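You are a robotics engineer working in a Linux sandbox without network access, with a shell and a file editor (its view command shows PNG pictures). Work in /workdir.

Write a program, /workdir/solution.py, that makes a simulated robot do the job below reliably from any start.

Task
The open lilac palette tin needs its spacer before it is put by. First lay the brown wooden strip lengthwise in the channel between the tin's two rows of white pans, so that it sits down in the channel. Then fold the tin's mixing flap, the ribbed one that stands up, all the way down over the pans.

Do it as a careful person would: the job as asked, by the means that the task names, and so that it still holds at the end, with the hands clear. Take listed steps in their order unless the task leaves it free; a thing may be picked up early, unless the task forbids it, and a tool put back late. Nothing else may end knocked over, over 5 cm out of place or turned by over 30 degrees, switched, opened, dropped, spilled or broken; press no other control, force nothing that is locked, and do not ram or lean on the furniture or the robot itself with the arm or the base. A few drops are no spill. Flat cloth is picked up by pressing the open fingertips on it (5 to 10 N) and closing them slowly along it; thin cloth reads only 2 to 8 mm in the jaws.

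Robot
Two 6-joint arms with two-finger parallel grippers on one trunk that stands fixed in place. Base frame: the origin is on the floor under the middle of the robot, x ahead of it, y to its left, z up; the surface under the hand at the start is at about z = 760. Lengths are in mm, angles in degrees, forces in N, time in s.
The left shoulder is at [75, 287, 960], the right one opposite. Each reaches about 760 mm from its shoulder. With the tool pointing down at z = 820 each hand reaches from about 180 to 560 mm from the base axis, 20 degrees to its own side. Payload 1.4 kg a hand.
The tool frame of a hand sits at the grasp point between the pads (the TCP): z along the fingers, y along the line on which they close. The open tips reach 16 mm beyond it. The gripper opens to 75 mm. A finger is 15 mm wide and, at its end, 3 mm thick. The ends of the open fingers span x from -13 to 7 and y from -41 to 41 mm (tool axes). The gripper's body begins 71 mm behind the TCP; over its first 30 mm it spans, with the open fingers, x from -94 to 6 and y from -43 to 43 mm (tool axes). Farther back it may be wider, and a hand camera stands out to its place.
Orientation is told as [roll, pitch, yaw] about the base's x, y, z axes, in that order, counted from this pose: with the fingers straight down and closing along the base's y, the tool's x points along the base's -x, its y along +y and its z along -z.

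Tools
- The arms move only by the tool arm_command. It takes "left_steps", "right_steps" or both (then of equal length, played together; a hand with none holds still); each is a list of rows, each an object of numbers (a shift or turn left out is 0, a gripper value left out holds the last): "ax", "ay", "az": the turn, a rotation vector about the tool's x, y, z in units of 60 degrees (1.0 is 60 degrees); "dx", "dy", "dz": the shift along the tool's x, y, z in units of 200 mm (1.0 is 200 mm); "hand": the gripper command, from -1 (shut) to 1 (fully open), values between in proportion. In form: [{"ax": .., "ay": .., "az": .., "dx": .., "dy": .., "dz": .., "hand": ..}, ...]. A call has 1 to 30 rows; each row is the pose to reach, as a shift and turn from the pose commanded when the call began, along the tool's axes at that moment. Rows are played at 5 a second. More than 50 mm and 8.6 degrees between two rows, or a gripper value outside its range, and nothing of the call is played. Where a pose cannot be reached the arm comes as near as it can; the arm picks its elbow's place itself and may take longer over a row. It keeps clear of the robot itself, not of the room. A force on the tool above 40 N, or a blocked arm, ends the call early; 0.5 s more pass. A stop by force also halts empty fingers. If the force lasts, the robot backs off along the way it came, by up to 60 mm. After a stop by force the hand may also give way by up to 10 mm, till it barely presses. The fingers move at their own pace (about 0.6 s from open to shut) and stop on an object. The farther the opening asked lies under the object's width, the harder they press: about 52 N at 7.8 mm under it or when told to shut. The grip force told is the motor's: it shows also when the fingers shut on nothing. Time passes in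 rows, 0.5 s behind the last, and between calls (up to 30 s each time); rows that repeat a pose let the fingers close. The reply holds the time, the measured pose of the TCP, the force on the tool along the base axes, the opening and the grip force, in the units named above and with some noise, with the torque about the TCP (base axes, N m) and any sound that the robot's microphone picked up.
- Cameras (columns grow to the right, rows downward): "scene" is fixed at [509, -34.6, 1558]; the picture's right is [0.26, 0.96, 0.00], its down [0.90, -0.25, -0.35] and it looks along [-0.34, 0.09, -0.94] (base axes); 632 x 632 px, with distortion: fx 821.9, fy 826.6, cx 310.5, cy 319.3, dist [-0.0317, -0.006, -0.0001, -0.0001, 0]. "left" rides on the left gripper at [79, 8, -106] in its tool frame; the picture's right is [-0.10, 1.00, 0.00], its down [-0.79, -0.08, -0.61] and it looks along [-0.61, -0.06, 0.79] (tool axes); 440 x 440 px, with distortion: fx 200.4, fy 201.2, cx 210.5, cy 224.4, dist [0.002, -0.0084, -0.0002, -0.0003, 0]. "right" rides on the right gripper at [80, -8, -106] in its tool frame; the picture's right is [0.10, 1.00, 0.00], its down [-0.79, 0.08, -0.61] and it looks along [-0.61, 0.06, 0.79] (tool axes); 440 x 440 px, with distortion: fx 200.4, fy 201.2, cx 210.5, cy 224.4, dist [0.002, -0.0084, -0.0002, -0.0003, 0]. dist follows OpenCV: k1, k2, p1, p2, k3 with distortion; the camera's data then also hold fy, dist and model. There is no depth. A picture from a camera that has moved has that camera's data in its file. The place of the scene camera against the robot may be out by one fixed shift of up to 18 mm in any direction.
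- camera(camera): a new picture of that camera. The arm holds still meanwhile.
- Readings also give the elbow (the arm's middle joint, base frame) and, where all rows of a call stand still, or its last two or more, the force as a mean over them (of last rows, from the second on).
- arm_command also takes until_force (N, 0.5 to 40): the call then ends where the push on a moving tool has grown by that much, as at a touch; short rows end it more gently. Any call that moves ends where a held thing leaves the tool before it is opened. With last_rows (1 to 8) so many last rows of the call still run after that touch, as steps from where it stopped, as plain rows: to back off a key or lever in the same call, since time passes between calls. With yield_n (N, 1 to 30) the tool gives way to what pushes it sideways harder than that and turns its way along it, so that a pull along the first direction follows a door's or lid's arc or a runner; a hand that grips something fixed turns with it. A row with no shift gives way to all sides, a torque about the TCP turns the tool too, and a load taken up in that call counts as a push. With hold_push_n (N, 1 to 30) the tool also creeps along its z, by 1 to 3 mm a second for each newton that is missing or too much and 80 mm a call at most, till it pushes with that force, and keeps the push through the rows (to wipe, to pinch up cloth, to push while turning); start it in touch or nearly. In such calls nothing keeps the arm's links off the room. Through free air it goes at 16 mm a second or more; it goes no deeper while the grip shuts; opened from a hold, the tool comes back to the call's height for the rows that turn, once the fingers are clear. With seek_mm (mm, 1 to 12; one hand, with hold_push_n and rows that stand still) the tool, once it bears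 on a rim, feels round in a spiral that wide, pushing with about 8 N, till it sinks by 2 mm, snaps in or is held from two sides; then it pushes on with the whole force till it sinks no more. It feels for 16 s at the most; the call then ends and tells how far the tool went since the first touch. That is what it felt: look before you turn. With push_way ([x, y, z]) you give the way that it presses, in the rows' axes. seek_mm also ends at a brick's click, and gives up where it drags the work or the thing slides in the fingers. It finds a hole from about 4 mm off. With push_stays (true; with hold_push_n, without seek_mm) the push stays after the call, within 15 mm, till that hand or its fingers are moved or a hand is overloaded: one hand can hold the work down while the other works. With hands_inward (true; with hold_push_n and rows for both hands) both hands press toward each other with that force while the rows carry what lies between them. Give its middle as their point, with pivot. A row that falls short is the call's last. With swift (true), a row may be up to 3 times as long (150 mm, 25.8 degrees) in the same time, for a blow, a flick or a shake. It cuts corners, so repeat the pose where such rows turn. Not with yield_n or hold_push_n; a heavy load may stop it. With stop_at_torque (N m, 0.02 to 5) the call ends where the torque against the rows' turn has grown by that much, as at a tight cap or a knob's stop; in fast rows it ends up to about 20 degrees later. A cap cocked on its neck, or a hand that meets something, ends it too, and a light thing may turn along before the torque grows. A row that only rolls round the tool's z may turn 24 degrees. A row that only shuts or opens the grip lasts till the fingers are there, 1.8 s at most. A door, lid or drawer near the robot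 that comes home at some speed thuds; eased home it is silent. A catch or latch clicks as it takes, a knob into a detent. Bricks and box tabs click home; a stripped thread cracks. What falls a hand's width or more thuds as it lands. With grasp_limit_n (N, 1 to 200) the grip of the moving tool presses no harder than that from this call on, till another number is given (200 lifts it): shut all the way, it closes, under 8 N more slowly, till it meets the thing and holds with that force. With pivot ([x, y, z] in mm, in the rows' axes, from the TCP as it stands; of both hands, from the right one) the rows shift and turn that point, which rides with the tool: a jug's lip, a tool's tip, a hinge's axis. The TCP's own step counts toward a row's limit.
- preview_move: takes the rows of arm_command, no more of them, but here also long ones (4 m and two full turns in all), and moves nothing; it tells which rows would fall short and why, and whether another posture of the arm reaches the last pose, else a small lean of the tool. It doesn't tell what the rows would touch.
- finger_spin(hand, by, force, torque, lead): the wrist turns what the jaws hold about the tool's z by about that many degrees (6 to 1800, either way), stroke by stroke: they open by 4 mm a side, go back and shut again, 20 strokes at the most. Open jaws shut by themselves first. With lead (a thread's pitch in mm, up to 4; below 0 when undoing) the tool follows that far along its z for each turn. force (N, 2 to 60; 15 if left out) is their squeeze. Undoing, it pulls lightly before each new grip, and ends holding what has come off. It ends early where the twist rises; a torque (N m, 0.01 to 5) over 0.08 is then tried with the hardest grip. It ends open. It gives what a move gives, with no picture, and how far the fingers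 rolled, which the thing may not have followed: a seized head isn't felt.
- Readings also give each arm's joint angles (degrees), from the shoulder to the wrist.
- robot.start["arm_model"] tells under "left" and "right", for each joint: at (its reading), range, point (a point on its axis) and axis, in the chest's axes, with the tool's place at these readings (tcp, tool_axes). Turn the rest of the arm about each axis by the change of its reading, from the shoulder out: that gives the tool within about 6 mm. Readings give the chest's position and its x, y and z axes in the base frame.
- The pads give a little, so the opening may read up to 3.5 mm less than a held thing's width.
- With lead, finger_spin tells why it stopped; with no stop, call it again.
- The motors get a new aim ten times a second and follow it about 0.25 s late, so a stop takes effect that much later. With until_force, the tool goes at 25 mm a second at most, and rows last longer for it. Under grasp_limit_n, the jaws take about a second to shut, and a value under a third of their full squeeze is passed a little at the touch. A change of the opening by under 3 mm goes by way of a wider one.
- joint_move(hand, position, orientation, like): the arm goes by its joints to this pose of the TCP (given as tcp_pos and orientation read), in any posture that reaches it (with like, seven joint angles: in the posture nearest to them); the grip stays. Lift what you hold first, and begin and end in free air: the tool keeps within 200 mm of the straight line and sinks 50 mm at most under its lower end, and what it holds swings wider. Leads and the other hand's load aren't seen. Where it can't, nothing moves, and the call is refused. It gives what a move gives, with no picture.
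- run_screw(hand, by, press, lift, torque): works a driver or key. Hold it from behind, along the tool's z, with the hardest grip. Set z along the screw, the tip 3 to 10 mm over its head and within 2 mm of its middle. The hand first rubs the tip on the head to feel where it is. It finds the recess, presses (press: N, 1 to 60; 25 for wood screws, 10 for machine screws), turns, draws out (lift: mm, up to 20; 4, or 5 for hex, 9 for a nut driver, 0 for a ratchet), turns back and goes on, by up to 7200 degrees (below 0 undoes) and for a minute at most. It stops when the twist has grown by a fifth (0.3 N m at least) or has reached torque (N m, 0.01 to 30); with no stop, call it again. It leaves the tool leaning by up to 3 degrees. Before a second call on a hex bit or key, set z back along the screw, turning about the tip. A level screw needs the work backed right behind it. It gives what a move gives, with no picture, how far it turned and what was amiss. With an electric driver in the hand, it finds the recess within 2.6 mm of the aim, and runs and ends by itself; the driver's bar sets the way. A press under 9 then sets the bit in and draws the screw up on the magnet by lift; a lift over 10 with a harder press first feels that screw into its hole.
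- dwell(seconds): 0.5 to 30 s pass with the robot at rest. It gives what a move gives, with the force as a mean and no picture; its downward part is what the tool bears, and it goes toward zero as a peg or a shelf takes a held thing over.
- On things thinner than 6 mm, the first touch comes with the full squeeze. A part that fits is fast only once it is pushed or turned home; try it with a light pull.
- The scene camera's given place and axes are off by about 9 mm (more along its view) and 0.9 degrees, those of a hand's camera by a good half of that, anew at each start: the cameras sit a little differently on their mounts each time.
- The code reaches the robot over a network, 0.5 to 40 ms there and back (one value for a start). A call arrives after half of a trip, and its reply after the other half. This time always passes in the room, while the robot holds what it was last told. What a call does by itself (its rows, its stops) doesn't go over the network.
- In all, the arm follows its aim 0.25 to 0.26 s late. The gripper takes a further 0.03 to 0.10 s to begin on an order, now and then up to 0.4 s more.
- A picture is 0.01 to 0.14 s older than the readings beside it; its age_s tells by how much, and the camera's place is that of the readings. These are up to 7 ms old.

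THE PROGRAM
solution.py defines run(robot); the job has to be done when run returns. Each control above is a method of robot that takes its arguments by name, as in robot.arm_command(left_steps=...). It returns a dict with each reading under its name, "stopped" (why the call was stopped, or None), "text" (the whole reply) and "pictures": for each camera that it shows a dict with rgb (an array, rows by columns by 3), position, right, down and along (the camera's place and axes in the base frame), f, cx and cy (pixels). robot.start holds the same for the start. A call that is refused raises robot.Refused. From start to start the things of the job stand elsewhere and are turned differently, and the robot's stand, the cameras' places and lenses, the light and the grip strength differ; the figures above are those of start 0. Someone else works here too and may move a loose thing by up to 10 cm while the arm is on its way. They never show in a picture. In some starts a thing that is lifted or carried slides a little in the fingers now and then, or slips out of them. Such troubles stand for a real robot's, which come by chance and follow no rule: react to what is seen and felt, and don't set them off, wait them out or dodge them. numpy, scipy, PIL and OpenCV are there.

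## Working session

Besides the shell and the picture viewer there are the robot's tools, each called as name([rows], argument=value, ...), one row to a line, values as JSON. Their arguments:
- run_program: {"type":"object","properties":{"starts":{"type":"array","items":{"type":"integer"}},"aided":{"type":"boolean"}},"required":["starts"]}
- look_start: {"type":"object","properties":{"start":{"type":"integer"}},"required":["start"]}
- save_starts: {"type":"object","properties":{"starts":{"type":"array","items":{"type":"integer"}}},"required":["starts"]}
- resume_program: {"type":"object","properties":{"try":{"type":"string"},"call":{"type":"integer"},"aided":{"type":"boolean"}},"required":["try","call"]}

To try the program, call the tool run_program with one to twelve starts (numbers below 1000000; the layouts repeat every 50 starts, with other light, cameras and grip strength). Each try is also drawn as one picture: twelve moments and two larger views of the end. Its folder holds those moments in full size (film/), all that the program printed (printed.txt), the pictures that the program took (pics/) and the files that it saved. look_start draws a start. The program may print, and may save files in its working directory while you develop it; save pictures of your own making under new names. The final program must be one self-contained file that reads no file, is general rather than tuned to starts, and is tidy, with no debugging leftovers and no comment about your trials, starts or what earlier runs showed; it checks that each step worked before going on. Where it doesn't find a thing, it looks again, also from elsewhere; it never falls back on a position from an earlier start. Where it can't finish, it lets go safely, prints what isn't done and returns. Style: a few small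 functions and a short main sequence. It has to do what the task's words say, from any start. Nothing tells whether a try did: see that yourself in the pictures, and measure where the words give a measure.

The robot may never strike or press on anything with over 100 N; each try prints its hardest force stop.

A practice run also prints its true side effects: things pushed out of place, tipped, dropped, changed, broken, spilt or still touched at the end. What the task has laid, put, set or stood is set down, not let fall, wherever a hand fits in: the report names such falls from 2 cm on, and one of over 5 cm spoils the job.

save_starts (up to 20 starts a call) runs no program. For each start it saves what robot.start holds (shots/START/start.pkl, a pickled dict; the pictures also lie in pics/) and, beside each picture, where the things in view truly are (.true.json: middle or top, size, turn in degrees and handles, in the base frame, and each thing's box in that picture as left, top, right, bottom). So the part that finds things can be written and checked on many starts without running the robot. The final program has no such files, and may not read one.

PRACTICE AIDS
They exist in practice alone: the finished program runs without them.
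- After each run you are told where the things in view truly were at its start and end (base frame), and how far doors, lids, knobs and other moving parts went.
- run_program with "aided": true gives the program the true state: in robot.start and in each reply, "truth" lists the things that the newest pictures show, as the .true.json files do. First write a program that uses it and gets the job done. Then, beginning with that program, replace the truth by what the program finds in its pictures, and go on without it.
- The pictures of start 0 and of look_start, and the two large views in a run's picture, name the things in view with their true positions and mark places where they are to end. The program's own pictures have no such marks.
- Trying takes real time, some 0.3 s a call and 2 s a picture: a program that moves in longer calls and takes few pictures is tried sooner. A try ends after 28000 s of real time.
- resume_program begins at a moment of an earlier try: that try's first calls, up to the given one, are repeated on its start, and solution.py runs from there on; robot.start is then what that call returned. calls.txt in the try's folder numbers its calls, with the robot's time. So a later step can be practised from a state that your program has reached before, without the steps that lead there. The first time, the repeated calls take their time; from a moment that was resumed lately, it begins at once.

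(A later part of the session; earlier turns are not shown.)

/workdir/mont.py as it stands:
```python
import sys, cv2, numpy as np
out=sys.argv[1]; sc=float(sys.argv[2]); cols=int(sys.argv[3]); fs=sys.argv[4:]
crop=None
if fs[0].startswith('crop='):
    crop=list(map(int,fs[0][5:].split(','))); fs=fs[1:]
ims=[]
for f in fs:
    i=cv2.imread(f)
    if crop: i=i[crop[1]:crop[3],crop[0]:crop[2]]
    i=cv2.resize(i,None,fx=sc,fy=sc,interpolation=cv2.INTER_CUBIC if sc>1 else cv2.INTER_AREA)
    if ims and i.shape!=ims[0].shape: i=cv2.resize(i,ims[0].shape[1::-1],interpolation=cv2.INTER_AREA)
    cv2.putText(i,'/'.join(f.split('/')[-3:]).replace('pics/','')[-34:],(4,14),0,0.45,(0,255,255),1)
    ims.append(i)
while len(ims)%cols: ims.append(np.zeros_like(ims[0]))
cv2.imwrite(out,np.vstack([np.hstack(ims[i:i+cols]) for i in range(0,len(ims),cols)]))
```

View /workdir/tmp/a.png

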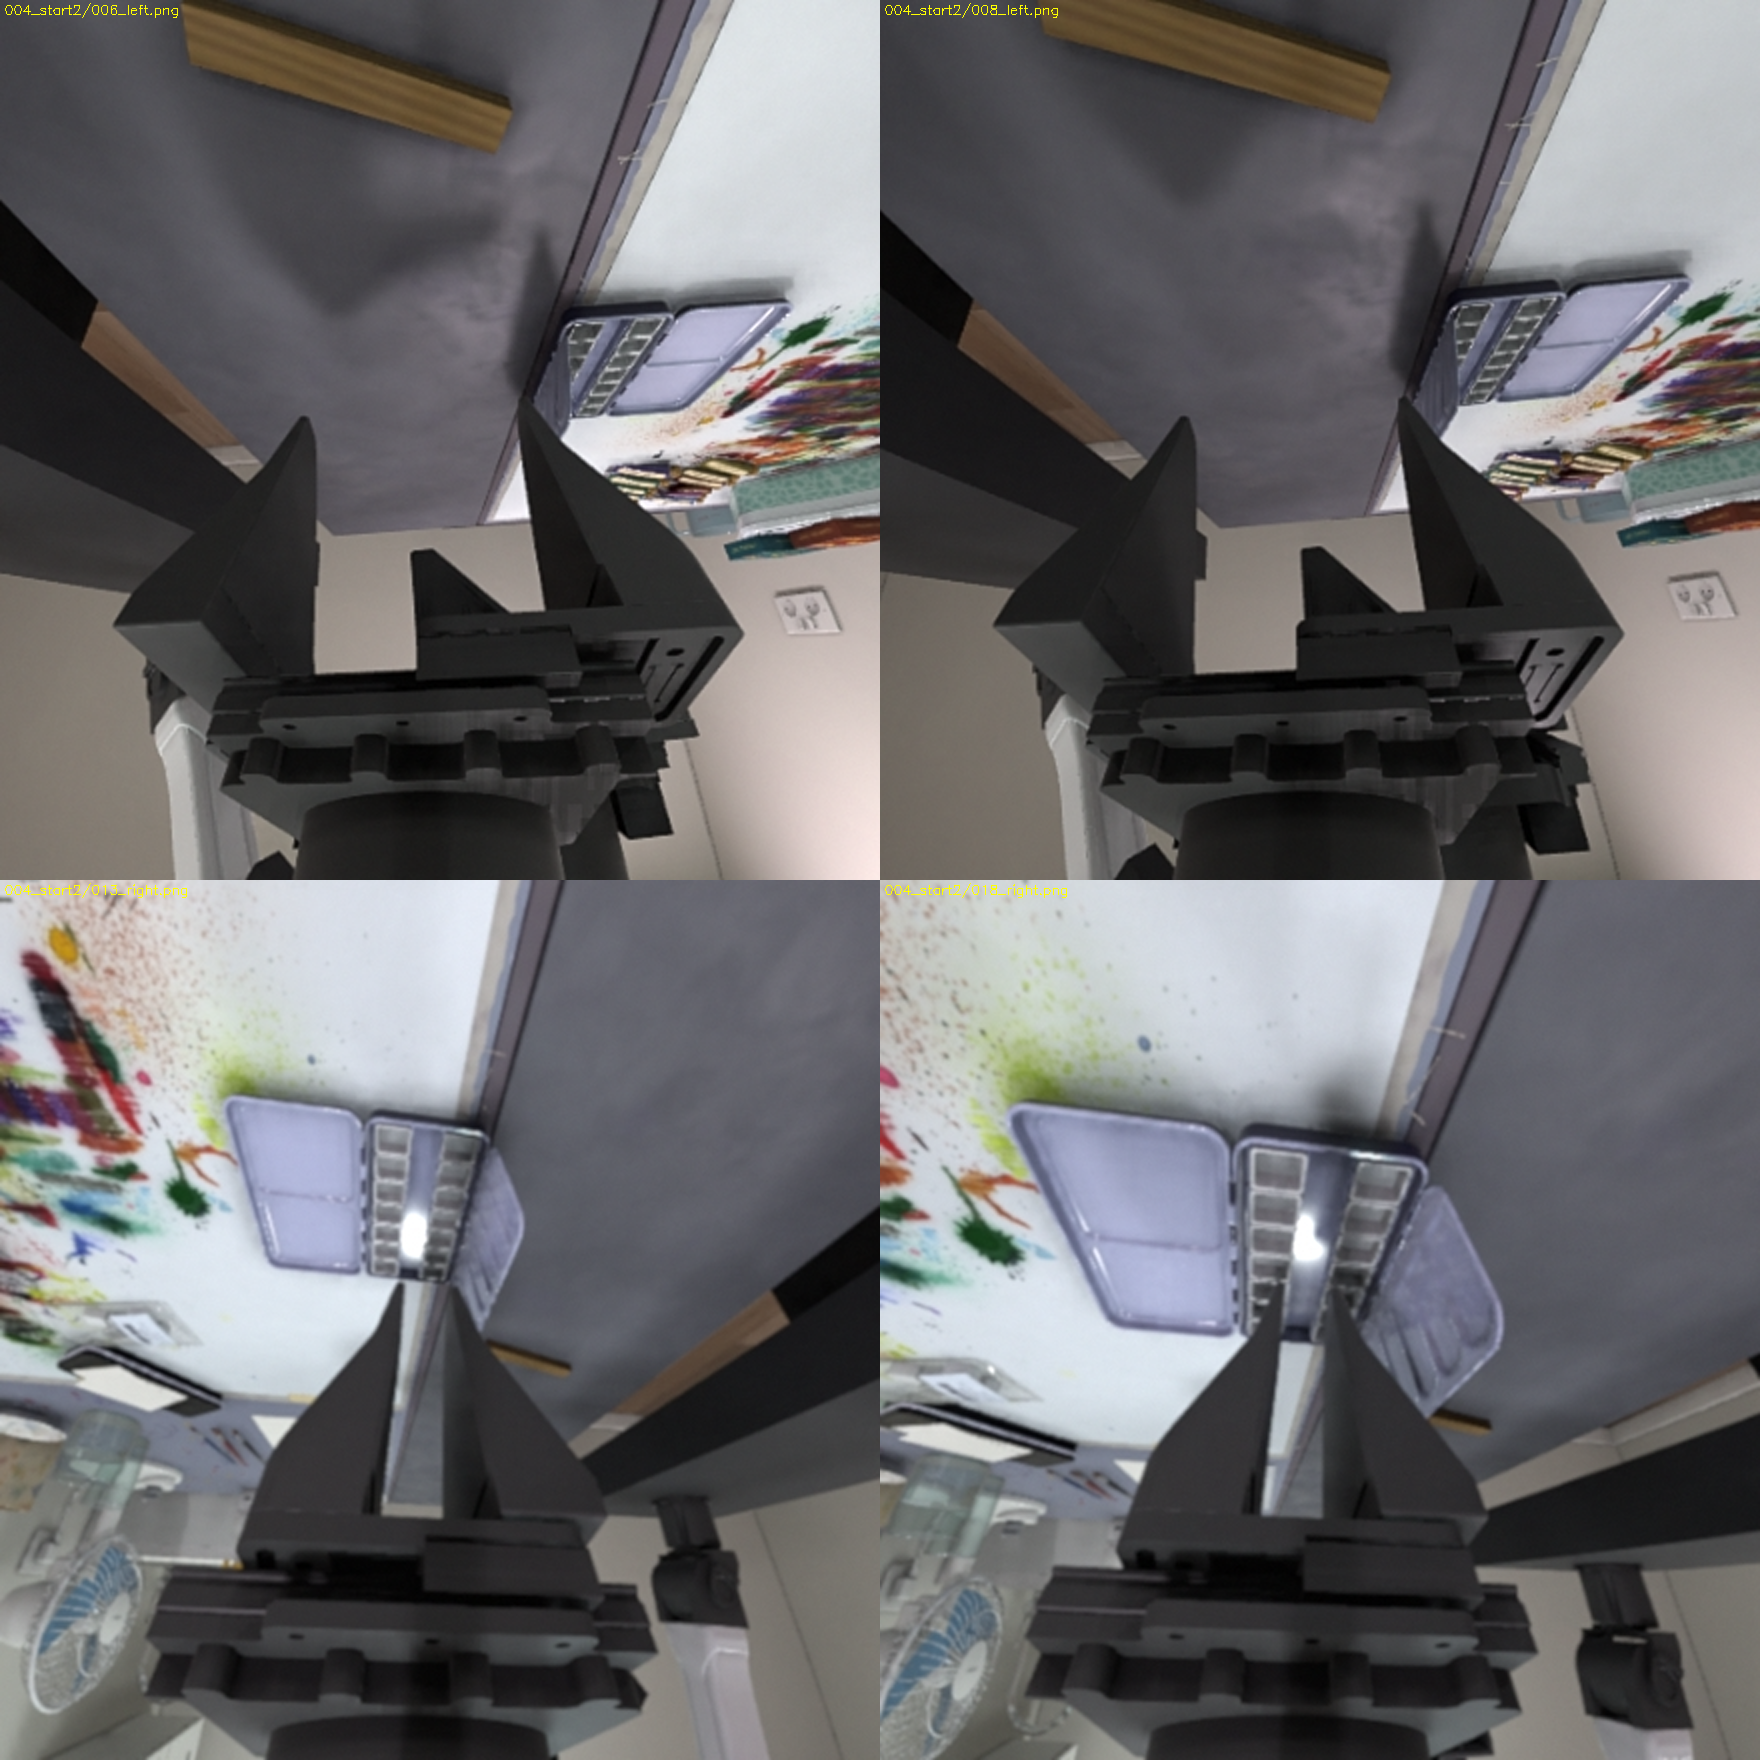

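```bash
cd /workdir; cat > v0.py <<'E'
import pickle, json, numpy as np, cv2
from scipy.spatial.transform import Rotation as Rot
from scipy.ndimage import map_coordinates
from scipy.optimize import least_squares
np.set_printoptions(precision=2,suppress=True,linewidth=200)
def rotv(v): return Rot.from_rotvec(v,degrees=True).as_matrix()
def cam(p): return np.array(p['position'],float), np.stack([p['right'],p['down'],p['along']],1)
def proj(p,X):
    x=X[...,0]/X[...,2]; y=X[...,1]/X[...,2]; k1,k2,p1,p2,k3=p['dist']; r=x*x+y*y
    g=1+r*(k1+r*(k2+r*k3))
    return np.stack([p['f']*(x*g+2*p1*x*y+p2*(r+2*x*x))+p['cx'], p['fy']*(y*g+p1*(r+2*y*y)+2*p2*x*y)+p['cy']],-1)
def samp(im,uv):
    return map_coordinates(im,[uv[...,1],uv[...,0]],order=1,cval=0)
def ridge(p,s=0.7):
    g=np.log(p['rgb'].astype(np.float32).mean(2)+10)
    return cv2.GaussianBlur(g,(0,0),s)-cv2.GaussianBlur(g,(0,0),s*2.6)
def model(pitch=16.65,vi=9.5,vo=27.5):
    P=[];D=[];K=[]
    for s in (-1,1):
        for k in range(-3,4):
            for j,v in enumerate((vi,vo)):
                for u in (-4,0,4): P.append([s*v,k*pitch+u,0]); D.append([0,1,0]); K.append(j)
        for k in range(8):
            u=(k-3.5)*pitch; u=np.clip(u,-3*pitch-7.5,3*pitch+7.5)
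            for v in (13.5,18.5,23.5): P.append([s*v,u,0]); D.append([1,0,0]); K.append(2)
    return np.array(P,float),np.array(D,float),np.array(K)
E
cat > t1.py <<'E'
from v0 import *
import sys
L=pickle.load(open(sys.argv[1]+'/log.pkl','rb')); O=np.array(eval(sys.argv[2]),float); side=sys.argv[3]
P,D,K=model()
rng=np.random.default_rng(0)
out=[]
for tag,sd,r,*_ in L:
    if tag!='look' or side not in r['pictures']: continue
    p=r['pictures'][side]; c,C=cam(p)
    rg=np.clip(ridge(p),-0.1,0.1)
    N=4000
    x=rng.normal(size=(N*10,6))*[7,7,5,2.5,2.5,2.5]
    def place(x,P):
        R=Rot.from_rotvec(x[...,3:],degrees=True).as_matrix()
        return (np.einsum('...ij,pj->...pi',R,P)+O+x[...,None,:3]-c)@C
    for it in range(10):
        sc=samp(rg,proj(p,place(x,P[::2]))).mean(-1)
        o=np.argsort(-sc)[:100]; best=x[o[0]]; bs=sc[o[0]]
        x=np.r_[x[o],x[o[rng.integers(0,100,N)]]+rng.normal(size=(N,6))*[2,2,3,1.5,1.5,1]*0.7**it]
    R=rotv(best[3:])
    # true camera pose given tin at O
    ct=O+R.T@(c-O-best[:3]); 
    print(c, best, round(bs,3),'cam err',ct-c)
    im=cv2.resize(p['rgb'][...,::-1],None,fx=3,fy=3,interpolation=cv2.INTER_CUBIC)
    for u in proj(p,place(best,P)): cv2.circle(im,tuple(np.round((u+.5)*3-.5).astype(int)),1,(0,0,255),-1)
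    out.append(im[250:800,400:950])
out=out[:4]+out[-4:]
cv2.imwrite('tmp/a.png',np.vstack([np.hstack(out[:4]),np.hstack(out[4:8])]))
E
time python3 t1.py runs/004_start2 "[458.5,-55,775]" right
```

```text
[ 464.5 -238.7  983.1] [ 1.55  0.26  5.13  1.92  0.2  -1.71] 0.054 cam err [3.11 6.86 0.95]
[ 467.7 -199.6  936.1] [-2.24 -1.24  7.    1.55  0.57 -0.97] 0.071 cam err [ 3.08  5.64 -3.08]
[ 467.8 -198.9  901.3] [-2.88 -1.05  6.34  1.56 -1.15 -1.37] 0.067 cam err [ 8.68  4.73 -2.8 ]
[ 467.5 -199.4  897.9] [-2.48 -0.89  6.16  1.95 -1.53 -1.87] 0.054 cam err [10.26  5.44 -1.76]
[ 469.3 -199.4  898.1] [-2.11 -2.14  6.33  1.64 -1.74 -1.99] 0.065 cam err [10.58  6.12 -2.85]
[ 471.  -198.8  897.1] [ -2.64 -18.2    5.41   1.24  -0.8   -1.88] 0.065 cam err [ 8.36 21.34 -2.97]
[ 470.9 -198.5  897.2] [ -2.77 -18.04   5.53   1.07  -1.5   -1.89] 0.064 cam err [ 9.93 20.86 -3.69]
[ 468.9 -199.3  895.5] [ -2.69 -17.69   6.2    1.63  -1.31  -1.67] 0.061 cam err [ 8.96 21.45 -3.03]
[ 467.  -199.7  893.3] [-2.02 -0.82  6.49  2.15 -0.54 -1.84] 0.053 cam err [ 7.64  5.54 -1.3 ]
[ 465.1 -199.6  891.8] [-2.29  0.26  6.41  2.64 -0.41 -1.66] 0.055 cam err [7.24 5.32 0.06]
[ 463.2 -200.   889.9] [-2.15  0.19  6.22  2.21 -1.76 -1.98] 0.057 cam err [10.51  4.49 -1.05]
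[ 465.5 -199.8  892.5] [-2.05 -2.53  6.95  1.59 -1.43 -2.02] 0.054 cam err [ 9.8   6.11 -3.37]
[ 466.8 -199.2  893.6] [-1.7  -0.81  5.77  2.53 -0.15 -1.83] 0.057 cam err [6.51 6.34 0.42]
[ 467.4 -199.2  894.2] [-1.53 -2.02  6.42  2.04 -0.99 -2.27] 0.055 cam err [ 9.08  6.69 -1.69]
[ 466.7 -199.2  892.9] [-1.53 -2.15  7.08  1.77 -0.69 -2.05] 0.056 cam err [ 7.91  6.1  -2.91]
[ 465.9 -199.1  893.2] [-2.06 -0.59  6.29  2.45 -0.61 -1.86] 0.059 cam err [ 7.86  5.91 -0.4 ]
[ 466.9 -198.7  893. ] [-2.19 -0.83  6.16  2.65 -1.48 -2.06] 0.049 cam err [10.18  6.67 -0.07]
[ 466.7 -199.1  893.9] [-2.46 -0.17  6.15  2.69 -0.2  -1.44] 0.057 cam err [6.43 5.93 0.42]
[ 466.8 -167.9  935.9] [-3.82 -0.6   4.77 -2.08  1.63 -0.39] 0.044 cam err [ 0.22 -4.92 -8.65]
[ 468.  -245.   999.1] [12.36 -9.7   3.55  8.69  4.76 -1.26] 0.036 cam err [-28.16  44.81  20.29]
[ 280.7  -76.6 1030.5] [-3.9   6.49 12.96  1.81  5.08 -1.29] 0.039 cam err [-16.33  -3.2  -28.45]
real	0m54.826s
user	0m46.266s
sys	0m7.349s
```

View /workdir/tmp/a.png

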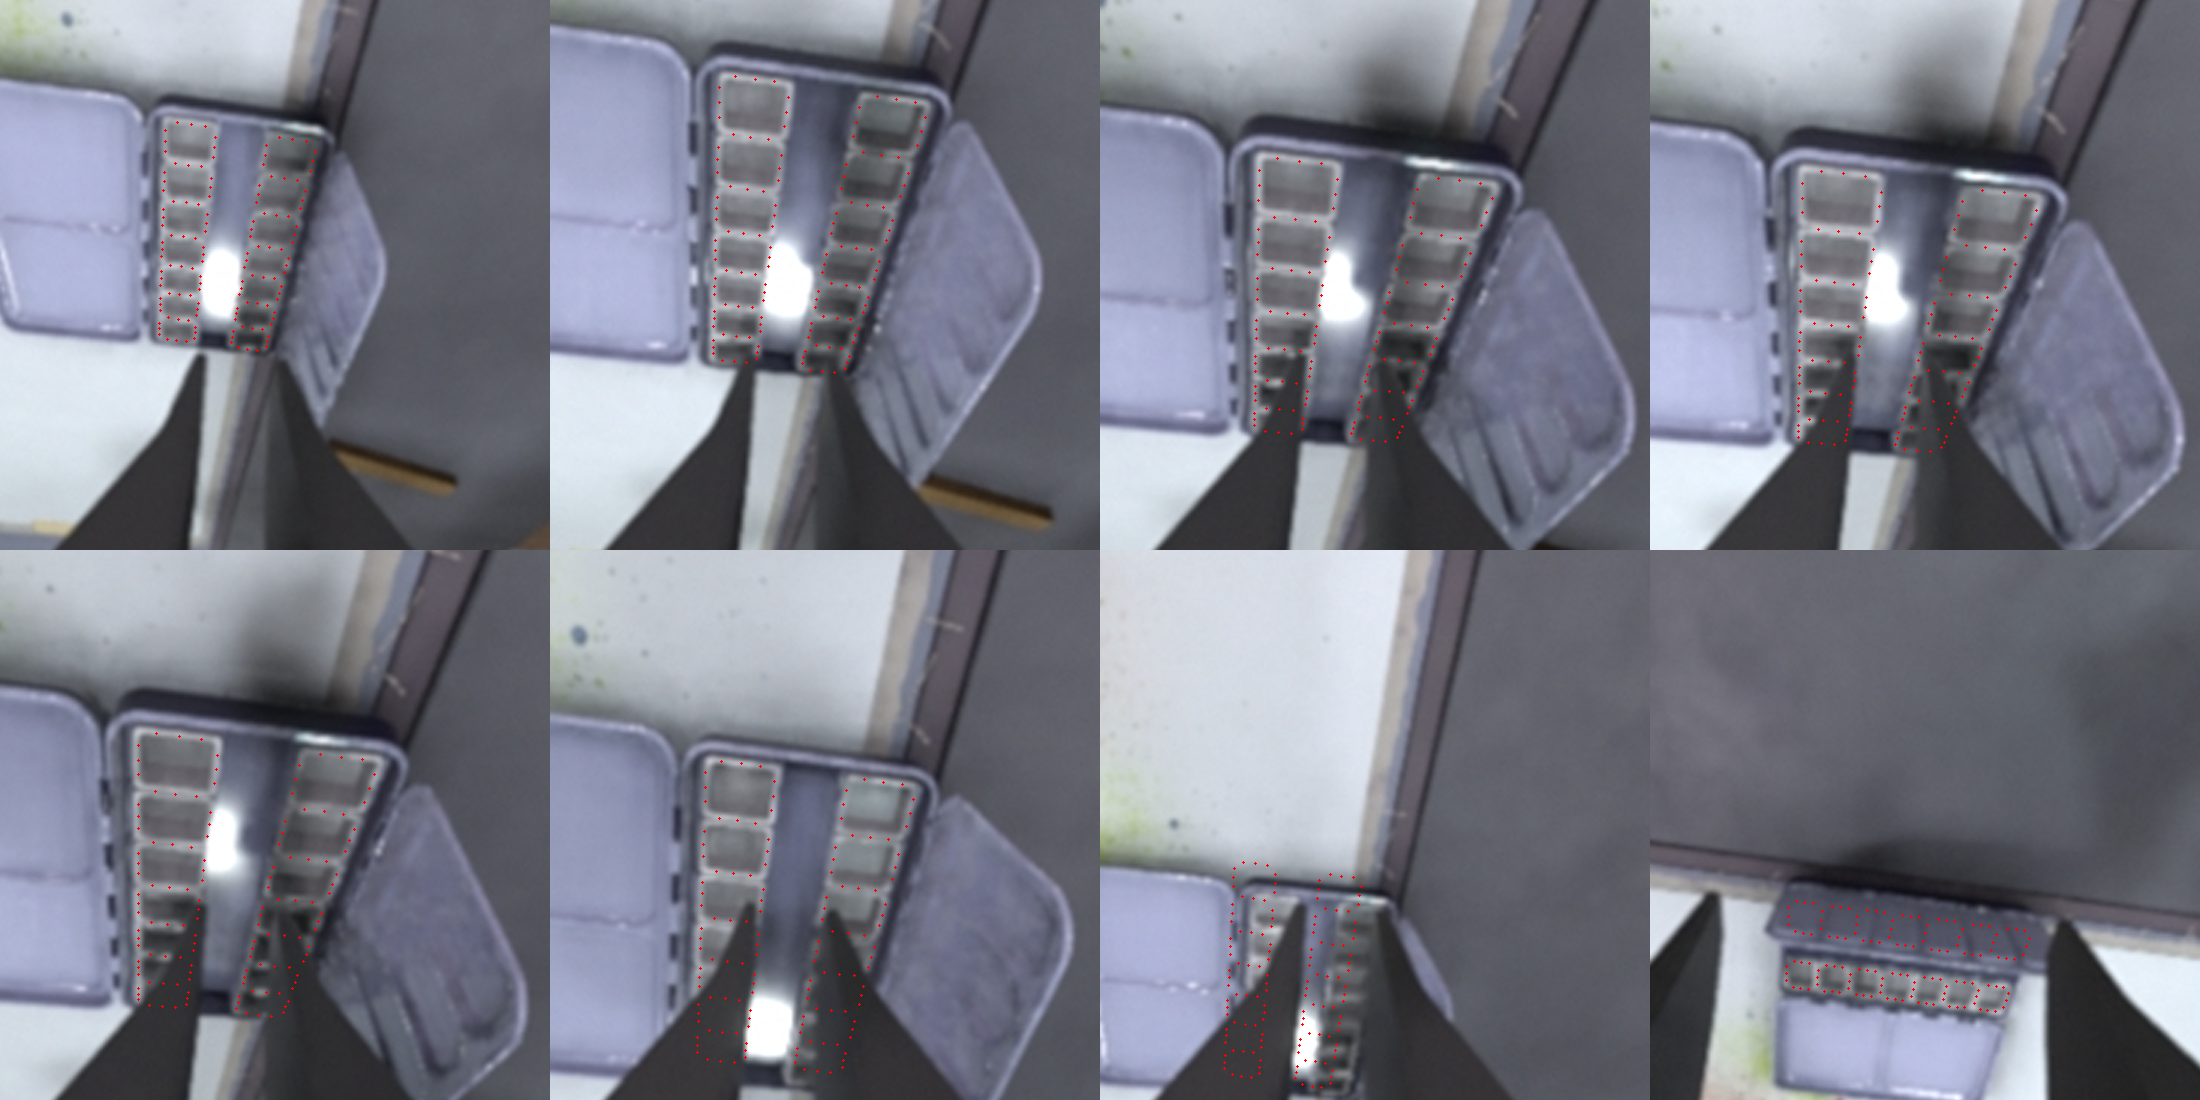

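```bash
cd /workdir; cat > t2.py <<'E'
from v0 import *
L=pickle.load(open('runs/004_start2/log.pkl','rb')); O=np.array([458.5,-55,775])
ps=[r['pictures']['right'] for tag,sd,r,*_ in L if tag=='look' and 'right' in r['pictures']]
out=[]
for p,best in ((ps[1],[-2.24,-1.24,7,1.55,.57,-.97]),(ps[18],[-3.82,-.6,4.77,-2.08,1.63,-.39])):
    best=np.array(best); c,C=cam(p); S=6
    X,Y=np.meshgrid(np.arange(-45*S,115*S)/S,np.arange(-70*S,70*S)/S)
    P=np.stack([X,Y,0*X],-1)
    uv=proj(p,(P@rotv(best[3:]).T+O+best[:3]-c)@C).astype(np.float32)
    im=cv2.remap(p['rgb'][...,::-1],uv[...,0],uv[...,1],cv2.INTER_CUBIC)
    for x in range(-40,115,10):
        for y in range(-60,70,10): cv2.circle(im,((x+45)*S,(y+70)*S),2,(0,0,255) if x and y else (0,255,0),-1)
    out.append(im)
cv2.imwrite('tmp/a.png',np.hstack(out))
E
python3 t2.py; python3 mont.py tmp/b.png 8 2 crop=180,250,290,320 runs/004_start2/pics/006_left.png runs/004_start2/pics/008_left.png
```

```text
(no output)
```

View /workdir/tmp/a.png

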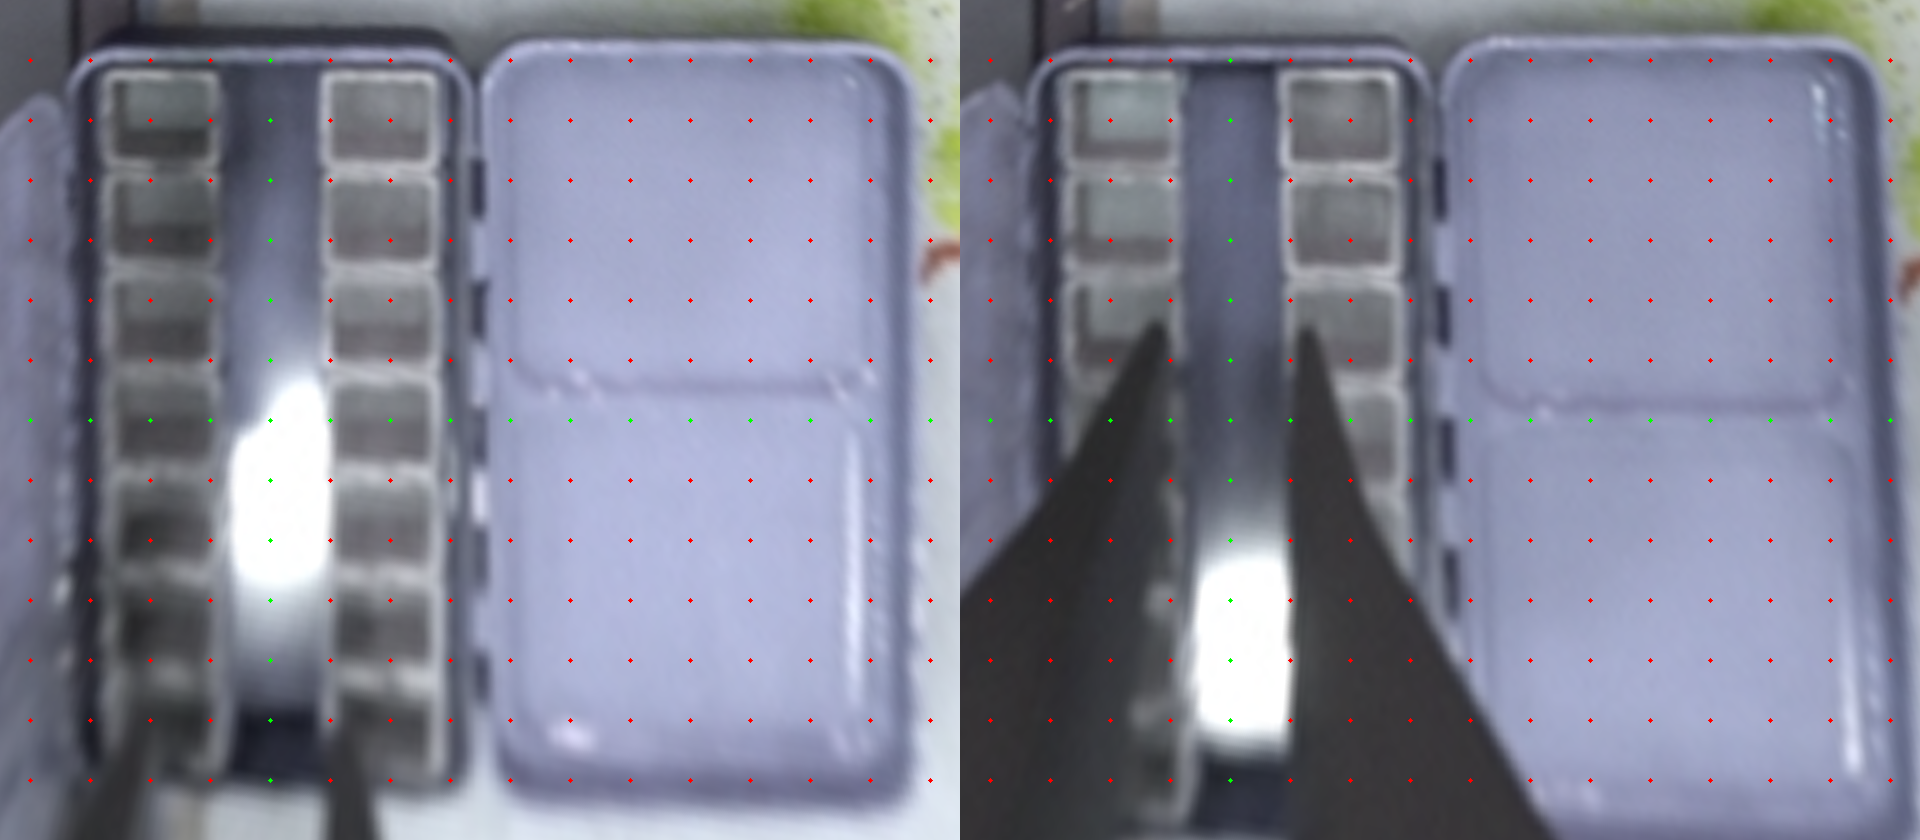

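View /workdir/tmp/b.png

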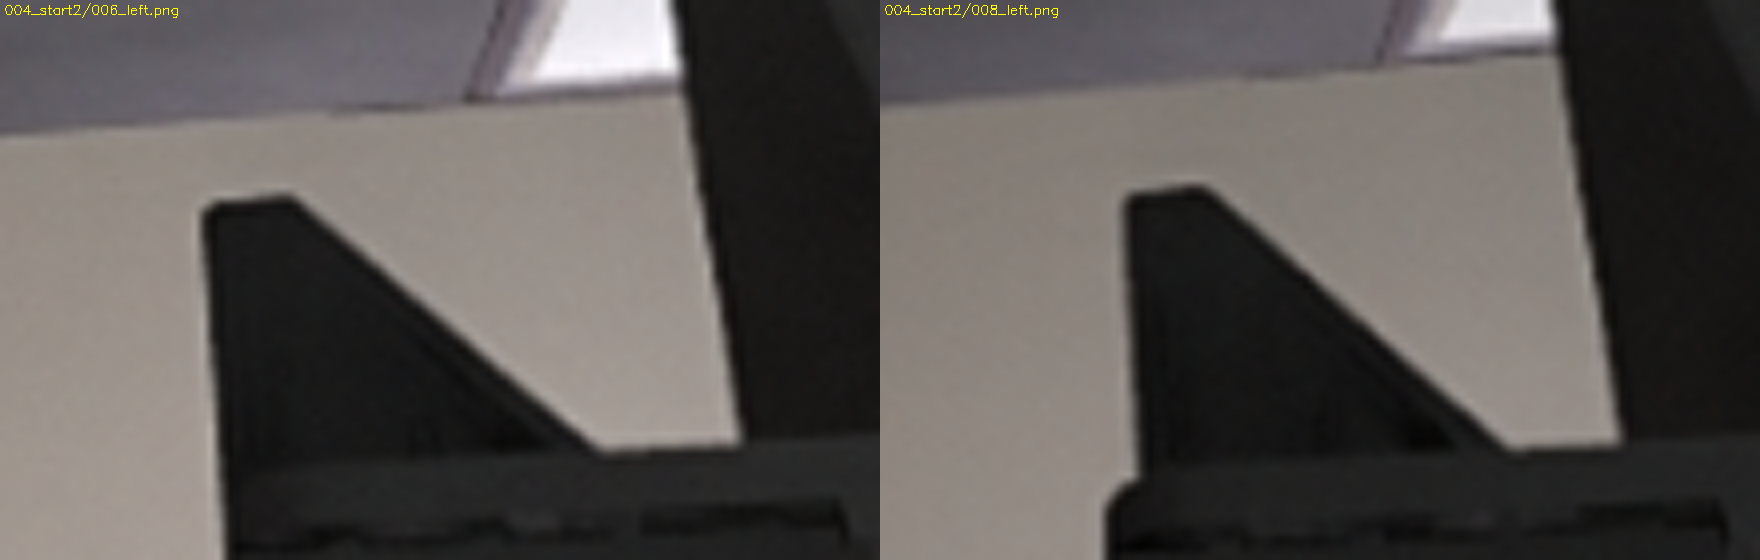

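```bash
cd /workdir; cat > t3.py <<'E'
from v0 import *
rows=[]
for s in range(40):
    d=pickle.load(open(f'shots/{s}/start.pkl','rb'))
    T={}
    for c in ['scene','left','right']:
        for t in json.load(open(f'shots/{s}/pics/000_{c}.true.json'))['things']: T.setdefault(t['name'],t)
    line=f'{s:2d}'
    for cn in ('scene','left','right'):
        p=d['pictures'][cn]; c,C=cam(p)
        L=np.log(cv2.GaussianBlur(p['rgb'].astype(np.float32),(0,0),1)+8)
        li=L[...,2]-L[...,1]; wo=L[...,0]-L[...,2]
        m1,m2=np.median(li),np.median(wo)
        ch=np.array(T['pan rack channel']['top'])
        f=lambda im,X: float(np.median(samp(im,proj(p,(np.array(X,float)-c)@C))))
        lid=[ch+[70+a,b,0] for a in(-15,0,15) for b in(-30,30)]
        pap=[ch+[70+a,b,0] for a in(-15,0,15) for b in(100,120)]
        st=T['wooden strip']; y=np.radians(st['yaw'])
        W=(wo-m2)
        tr=[t for t in json.load(open(f'shots/{s}/pics/000_{cn}.true.json'))['things'] if t['name']=='wooden strip']
        w=''
        if tr:
            b=tr[0]['box']; sub=W[max(b[1],0):b[3],max(b[0],0):b[2]]; k=sub>0.8*sub.max()
            w='wood %.2f rg %.2f'%(np.median(sub[k]),np.median((L[...,0]-L[...,1]-np.median(L[...,0]-L[...,1]))[max(b[1],0):b[3],max(b[0],0):b[2]][k]))
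        line+=' | %s med %.2f %.2f'%(cn[0],m1,m2)+(' lid %.2f paper %.2f '%(f(li,lid)-m1,f(li,pap)-m1) if cn=='scene' else ' ')+w
    print(line)
    if s in (0,3,10,13):
        p=d['pictures']['scene'];L=np.log(cv2.GaussianBlur(p['rgb'].astype(np.float32),(0,0),1)+8)
        li=L[...,2]-L[...,1]; wo=L[...,0]-L[...,2]
        rows.append(np.vstack([np.clip((li-np.median(li))*600+100,0,255),np.clip((wo-np.median(wo))*200+50,0,255)]))
cv2.imwrite('tmp/a.png',cv2.resize(np.hstack(rows),None,fx=.75,fy=.75))
E
python3 t3.py
```

```text
 0 | s med 0.12 -0.16 lid 0.13 paper -0.01 wood 0.62 rg 0.21 | l med 0.04 -0.07 wood 0.63 rg 0.20 | r med 0.06 -0.09 wood 0.66 rg 0.20
 1 | s med 0.00 -0.04 lid 0.13 paper 0.00 wood 0.65 rg 0.21 | l med -0.02 0.01 wood 0.65 rg 0.21 | r med 0.02 -0.08 wood 0.64 rg 0.20
 2 | s med 0.04 -0.06 lid 0.14 paper 0.00 wood 0.63 rg 0.21 | l med 0.03 -0.04 wood 0.65 rg 0.21 | r med 0.04 -0.06 wood 0.62 rg 0.19
 3 | s med -0.05 -0.01 lid 0.14 paper 0.00 wood 0.63 rg 0.21 | l med 0.01 -0.05 wood 0.63 rg 0.20 | r med 0.01 -0.05 wood 0.61 rg 0.19
 4 | s med -0.01 -0.02 lid 0.14 paper -0.01 wood 0.64 rg 0.22 | l med -0.01 -0.02 wood 0.65 rg 0.21 | r med 0.02 -0.07 wood 0.62 rg 0.20
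 5 | s med 0.01 -0.01 lid 0.12 paper -0.01 wood 0.68 rg 0.22 | l med 0.00 -0.02 wood 0.67 rg 0.21 | r med 0.00 -0.02 wood 0.67 rg 0.20
 6 | s med -0.04 0.02 lid 0.14 paper 0.00 wood 0.63 rg 0.20 | l med -0.03 0.01 wood 0.64 rg 0.20 | r med -0.04 0.05 wood 0.65 rg 0.20
 7 | s med 0.05 -0.08 lid 0.07 paper -0.00 wood 0.64 rg 0.22 | l med 0.08 -0.08 wood 0.67 rg 0.22 | r med 0.08 -0.09 wood 0.63 rg 0.20
 8 | s med -0.03 -0.02 lid 0.14 paper 0.00 wood 0.66 rg 0.22 | l med 0.01 -0.01 wood 0.66 rg 0.21 | r med 0.01 -0.03 wood 0.65 rg 0.20
 9 | s med 0.01 -0.07 lid 0.14 paper 0.01 wood 0.64 rg 0.21 | l med 0.01 -0.03 wood 0.64 rg 0.20 | r med 0.01 -0.02 wood 0.68 rg 0.21
10 | s med 0.11 -0.18 lid 0.12 paper -0.02 wood 0.64 rg 0.21 | l med 0.05 -0.05 wood 0.65 rg 0.20 | r med 0.10 -0.16 wood 0.64 rg 0.20
11 | s med 0.03 -0.09 lid 0.13 paper -0.01 wood 0.65 rg 0.21 | l med 0.08 -0.14 wood 0.63 rg 0.20 | r med 0.05 -0.09 wood 0.60 rg 0.18
12 | s med 0.01 0.02 lid 0.12 paper -0.01 wood 0.64 rg 0.20 | l med -0.02 0.03 wood 0.59 rg 0.20 | r med 0.03 -0.04 wood 0.62 rg 0.19
13 | s med -0.06 0.09 lid 0.12 paper 0.00 wood 0.65 rg 0.20 | l med -0.08 0.07 wood 0.59 rg 0.18 | r med -0.04 -0.01 wood 0.59 rg 0.18
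14 | s med -0.04 0.01 lid 0.06 paper 0.00 wood 0.65 rg 0.22 | l med -0.02 -0.03 wood 0.67 rg 0.21 | r med -0.03 0.00 wood 0.65 rg 0.20
15 | s med 0.05 -0.13 lid 0.13 paper 0.00 wood 0.61 rg 0.20 | l med 0.02 -0.02 wood 0.61 rg 0.21 | r med 0.05 -0.04 wood 0.65 rg 0.20
16 | s med -0.03 0.05 lid 0.14 paper 0.01 wood 0.63 rg 0.20 | l med -0.04 0.07 wood 0.58 rg 0.19 | r med -0.02 0.03 wood 0.62 rg 0.20
17 | s med 0.02 -0.07 lid 0.12 paper -0.00 wood 0.66 rg 0.22 | l med -0.03 0.08 wood 0.65 rg 0.21 | r med -0.01 -0.01 wood 0.68 rg 0.22
18 | s med 0.05 -0.13 lid 0.13 paper -0.00 wood 0.63 rg 0.21 | l med 0.04 -0.08 wood 0.64 rg 0.21 | r med 0.08 -0.12 wood 0.64 rg 0.20
19 | s med -0.01 0.00 lid 0.13 paper -0.00 wood 0.66 rg 0.22 | l med 0.01 -0.02 wood 0.66 rg 0.21 | r med -0.00 0.04 wood 0.63 rg 0.20
20 | s med 0.07 -0.21 lid 0.14 paper 0.00 wood 0.64 rg 0.22 | l med 0.02 -0.10 wood 0.64 rg 0.21 | r med 0.06 -0.14 wood 0.65 rg 0.20
21 | s med 0.04 -0.19 lid 0.13 paper 0.00 wood 0.66 rg 0.23 | l med 0.02 -0.05 wood 0.64 rg 0.21 | r med 0.04 -0.06 wood 0.65 rg 0.21
22 | s med 0.03 -0.07 lid 0.12 paper -0.01 wood 0.64 rg 0.21 | l med 0.08 -0.13 wood 0.65 rg 0.22 | r med 0.09 -0.10 wood 0.63 rg 0.20
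23 | s med 0.03 -0.04 lid 0.12 paper -0.01 wood 0.65 rg 0.21 | l med 0.04 -0.08 wood 0.64 rg 0.20 | r med 0.03 -0.05 wood 0.63 rg 0.20
24 | s med 0.02 -0.09 lid 0.13 paper -0.00 wood 0.65 rg 0.21 | l med -0.01 -0.01 wood 0.65 rg 0.21 | r med 0.00 -0.03 wood 0.63 rg 0.20
25 | s med 0.01 -0.06 lid 0.06 paper 0.00 wood 0.65 rg 0.22 | l med -0.01 -0.02 wood 0.65 rg 0.21 | r med -0.00 0.01 wood 0.65 rg 0.20
26 | s med 0.02 -0.08 lid 0.13 paper -0.03 wood 0.66 rg 0.22 | l med 0.04 -0.05 wood 0.64 rg 0.20 | r med 0.06 -0.05 wood 0.63 rg 0.19
27 | s med 0.01 -0.08 lid 0.14 paper 0.01 wood 0.63 rg 0.22 | l med 0.05 -0.10 wood 0.66 rg 0.21 | r med 0.01 -0.03 wood 0.62 rg 0.20
28 | s med -0.04 -0.01 lid 0.14 paper 0.01 wood 0.65 rg 0.22 | l med -0.05 0.06 wood 0.66 rg 0.20 | r med -0.03 -0.02 wood 0.67 rg 0.20
29 | s med -0.01 0.01 lid 0.13 paper 0.01 wood 0.65 rg 0.21 | l med 0.01 -0.02 wood 0.63 rg 0.20 | r med 0.00 0.01 wood 0.63 rg 0.20
30 | s med 0.04 -0.13 lid 0.13 paper -0.01 wood 0.66 rg 0.22 | l med 0.01 -0.04 wood 0.66 rg 0.21 | r med 0.08 -0.21 wood 0.64 rg 0.20
31 | s med -0.00 -0.02 lid 0.14 paper 0.01 wood 0.63 rg 0.21 | l med -0.00 0.01 wood 0.64 rg 0.21 | r med -0.06 0.12 wood 0.61 rg 0.20
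32 | s med 0.02 0.01 lid 0.12 paper -0.01 wood 0.64 rg 0.20 | l med 0.01 -0.00 wood 0.64 rg 0.21 | r med 0.02 -0.03 wood 0.62 rg 0.20
33 | s med -0.01 0.02 lid 0.13 paper -0.00 wood 0.66 rg 0.21 | l med 0.03 -0.05 wood 0.65 rg 0.21 | r med 0.02 0.01 wood 0.63 rg 0.20
34 | s med 0.04 -0.05 lid 0.13 paper -0.00 wood 0.61 rg 0.20 | l med 0.06 -0.10 wood 0.66 rg 0.21 | r med 0.03 -0.01 wood 0.64 rg 0.19
35 | s med -0.02 -0.01 lid 0.13 paper -0.03 wood 0.64 rg 0.20 | l med -0.01 -0.05 wood 0.65 rg 0.21 | r med -0.01 -0.04 wood 0.65 rg 0.20
36 | s med 0.06 -0.14 lid 0.14 paper -0.01 wood 0.60 rg 0.21 | l med 0.10 -0.16 wood 0.64 rg 0.21 | r med 0.09 -0.15 wood 0.59 rg 0.19
37 | s med 0.06 -0.21 lid 0.13 paper 0.00 wood 0.62 rg 0.21 | l med 0.02 -0.08 wood 0.64 rg 0.21 | r med 0.04 -0.07 wood 0.69 rg 0.23
38 | s med 0.06 -0.11 lid 0.11 paper -0.05 wood 0.62 rg 0.21 | l med 0.04 -0.09 wood 0.57 rg 0.19 | r med 0.10 -0.13 wood 0.62 rg 0.19
39 | s med 0.00 -0.04 lid 0.13 paper 0.00 wood 0.64 rg 0.21 | l med -0.02 0.03 wood 0.60 rg 0.20 | r med 0.03 -0.06 wood 0.62 rg 0.20[ WARN:0@4.488] global loadsave.cpp:1063 imwrite_ Unsupported depth image for selected encoder is fallbacked to CV_8U.
```

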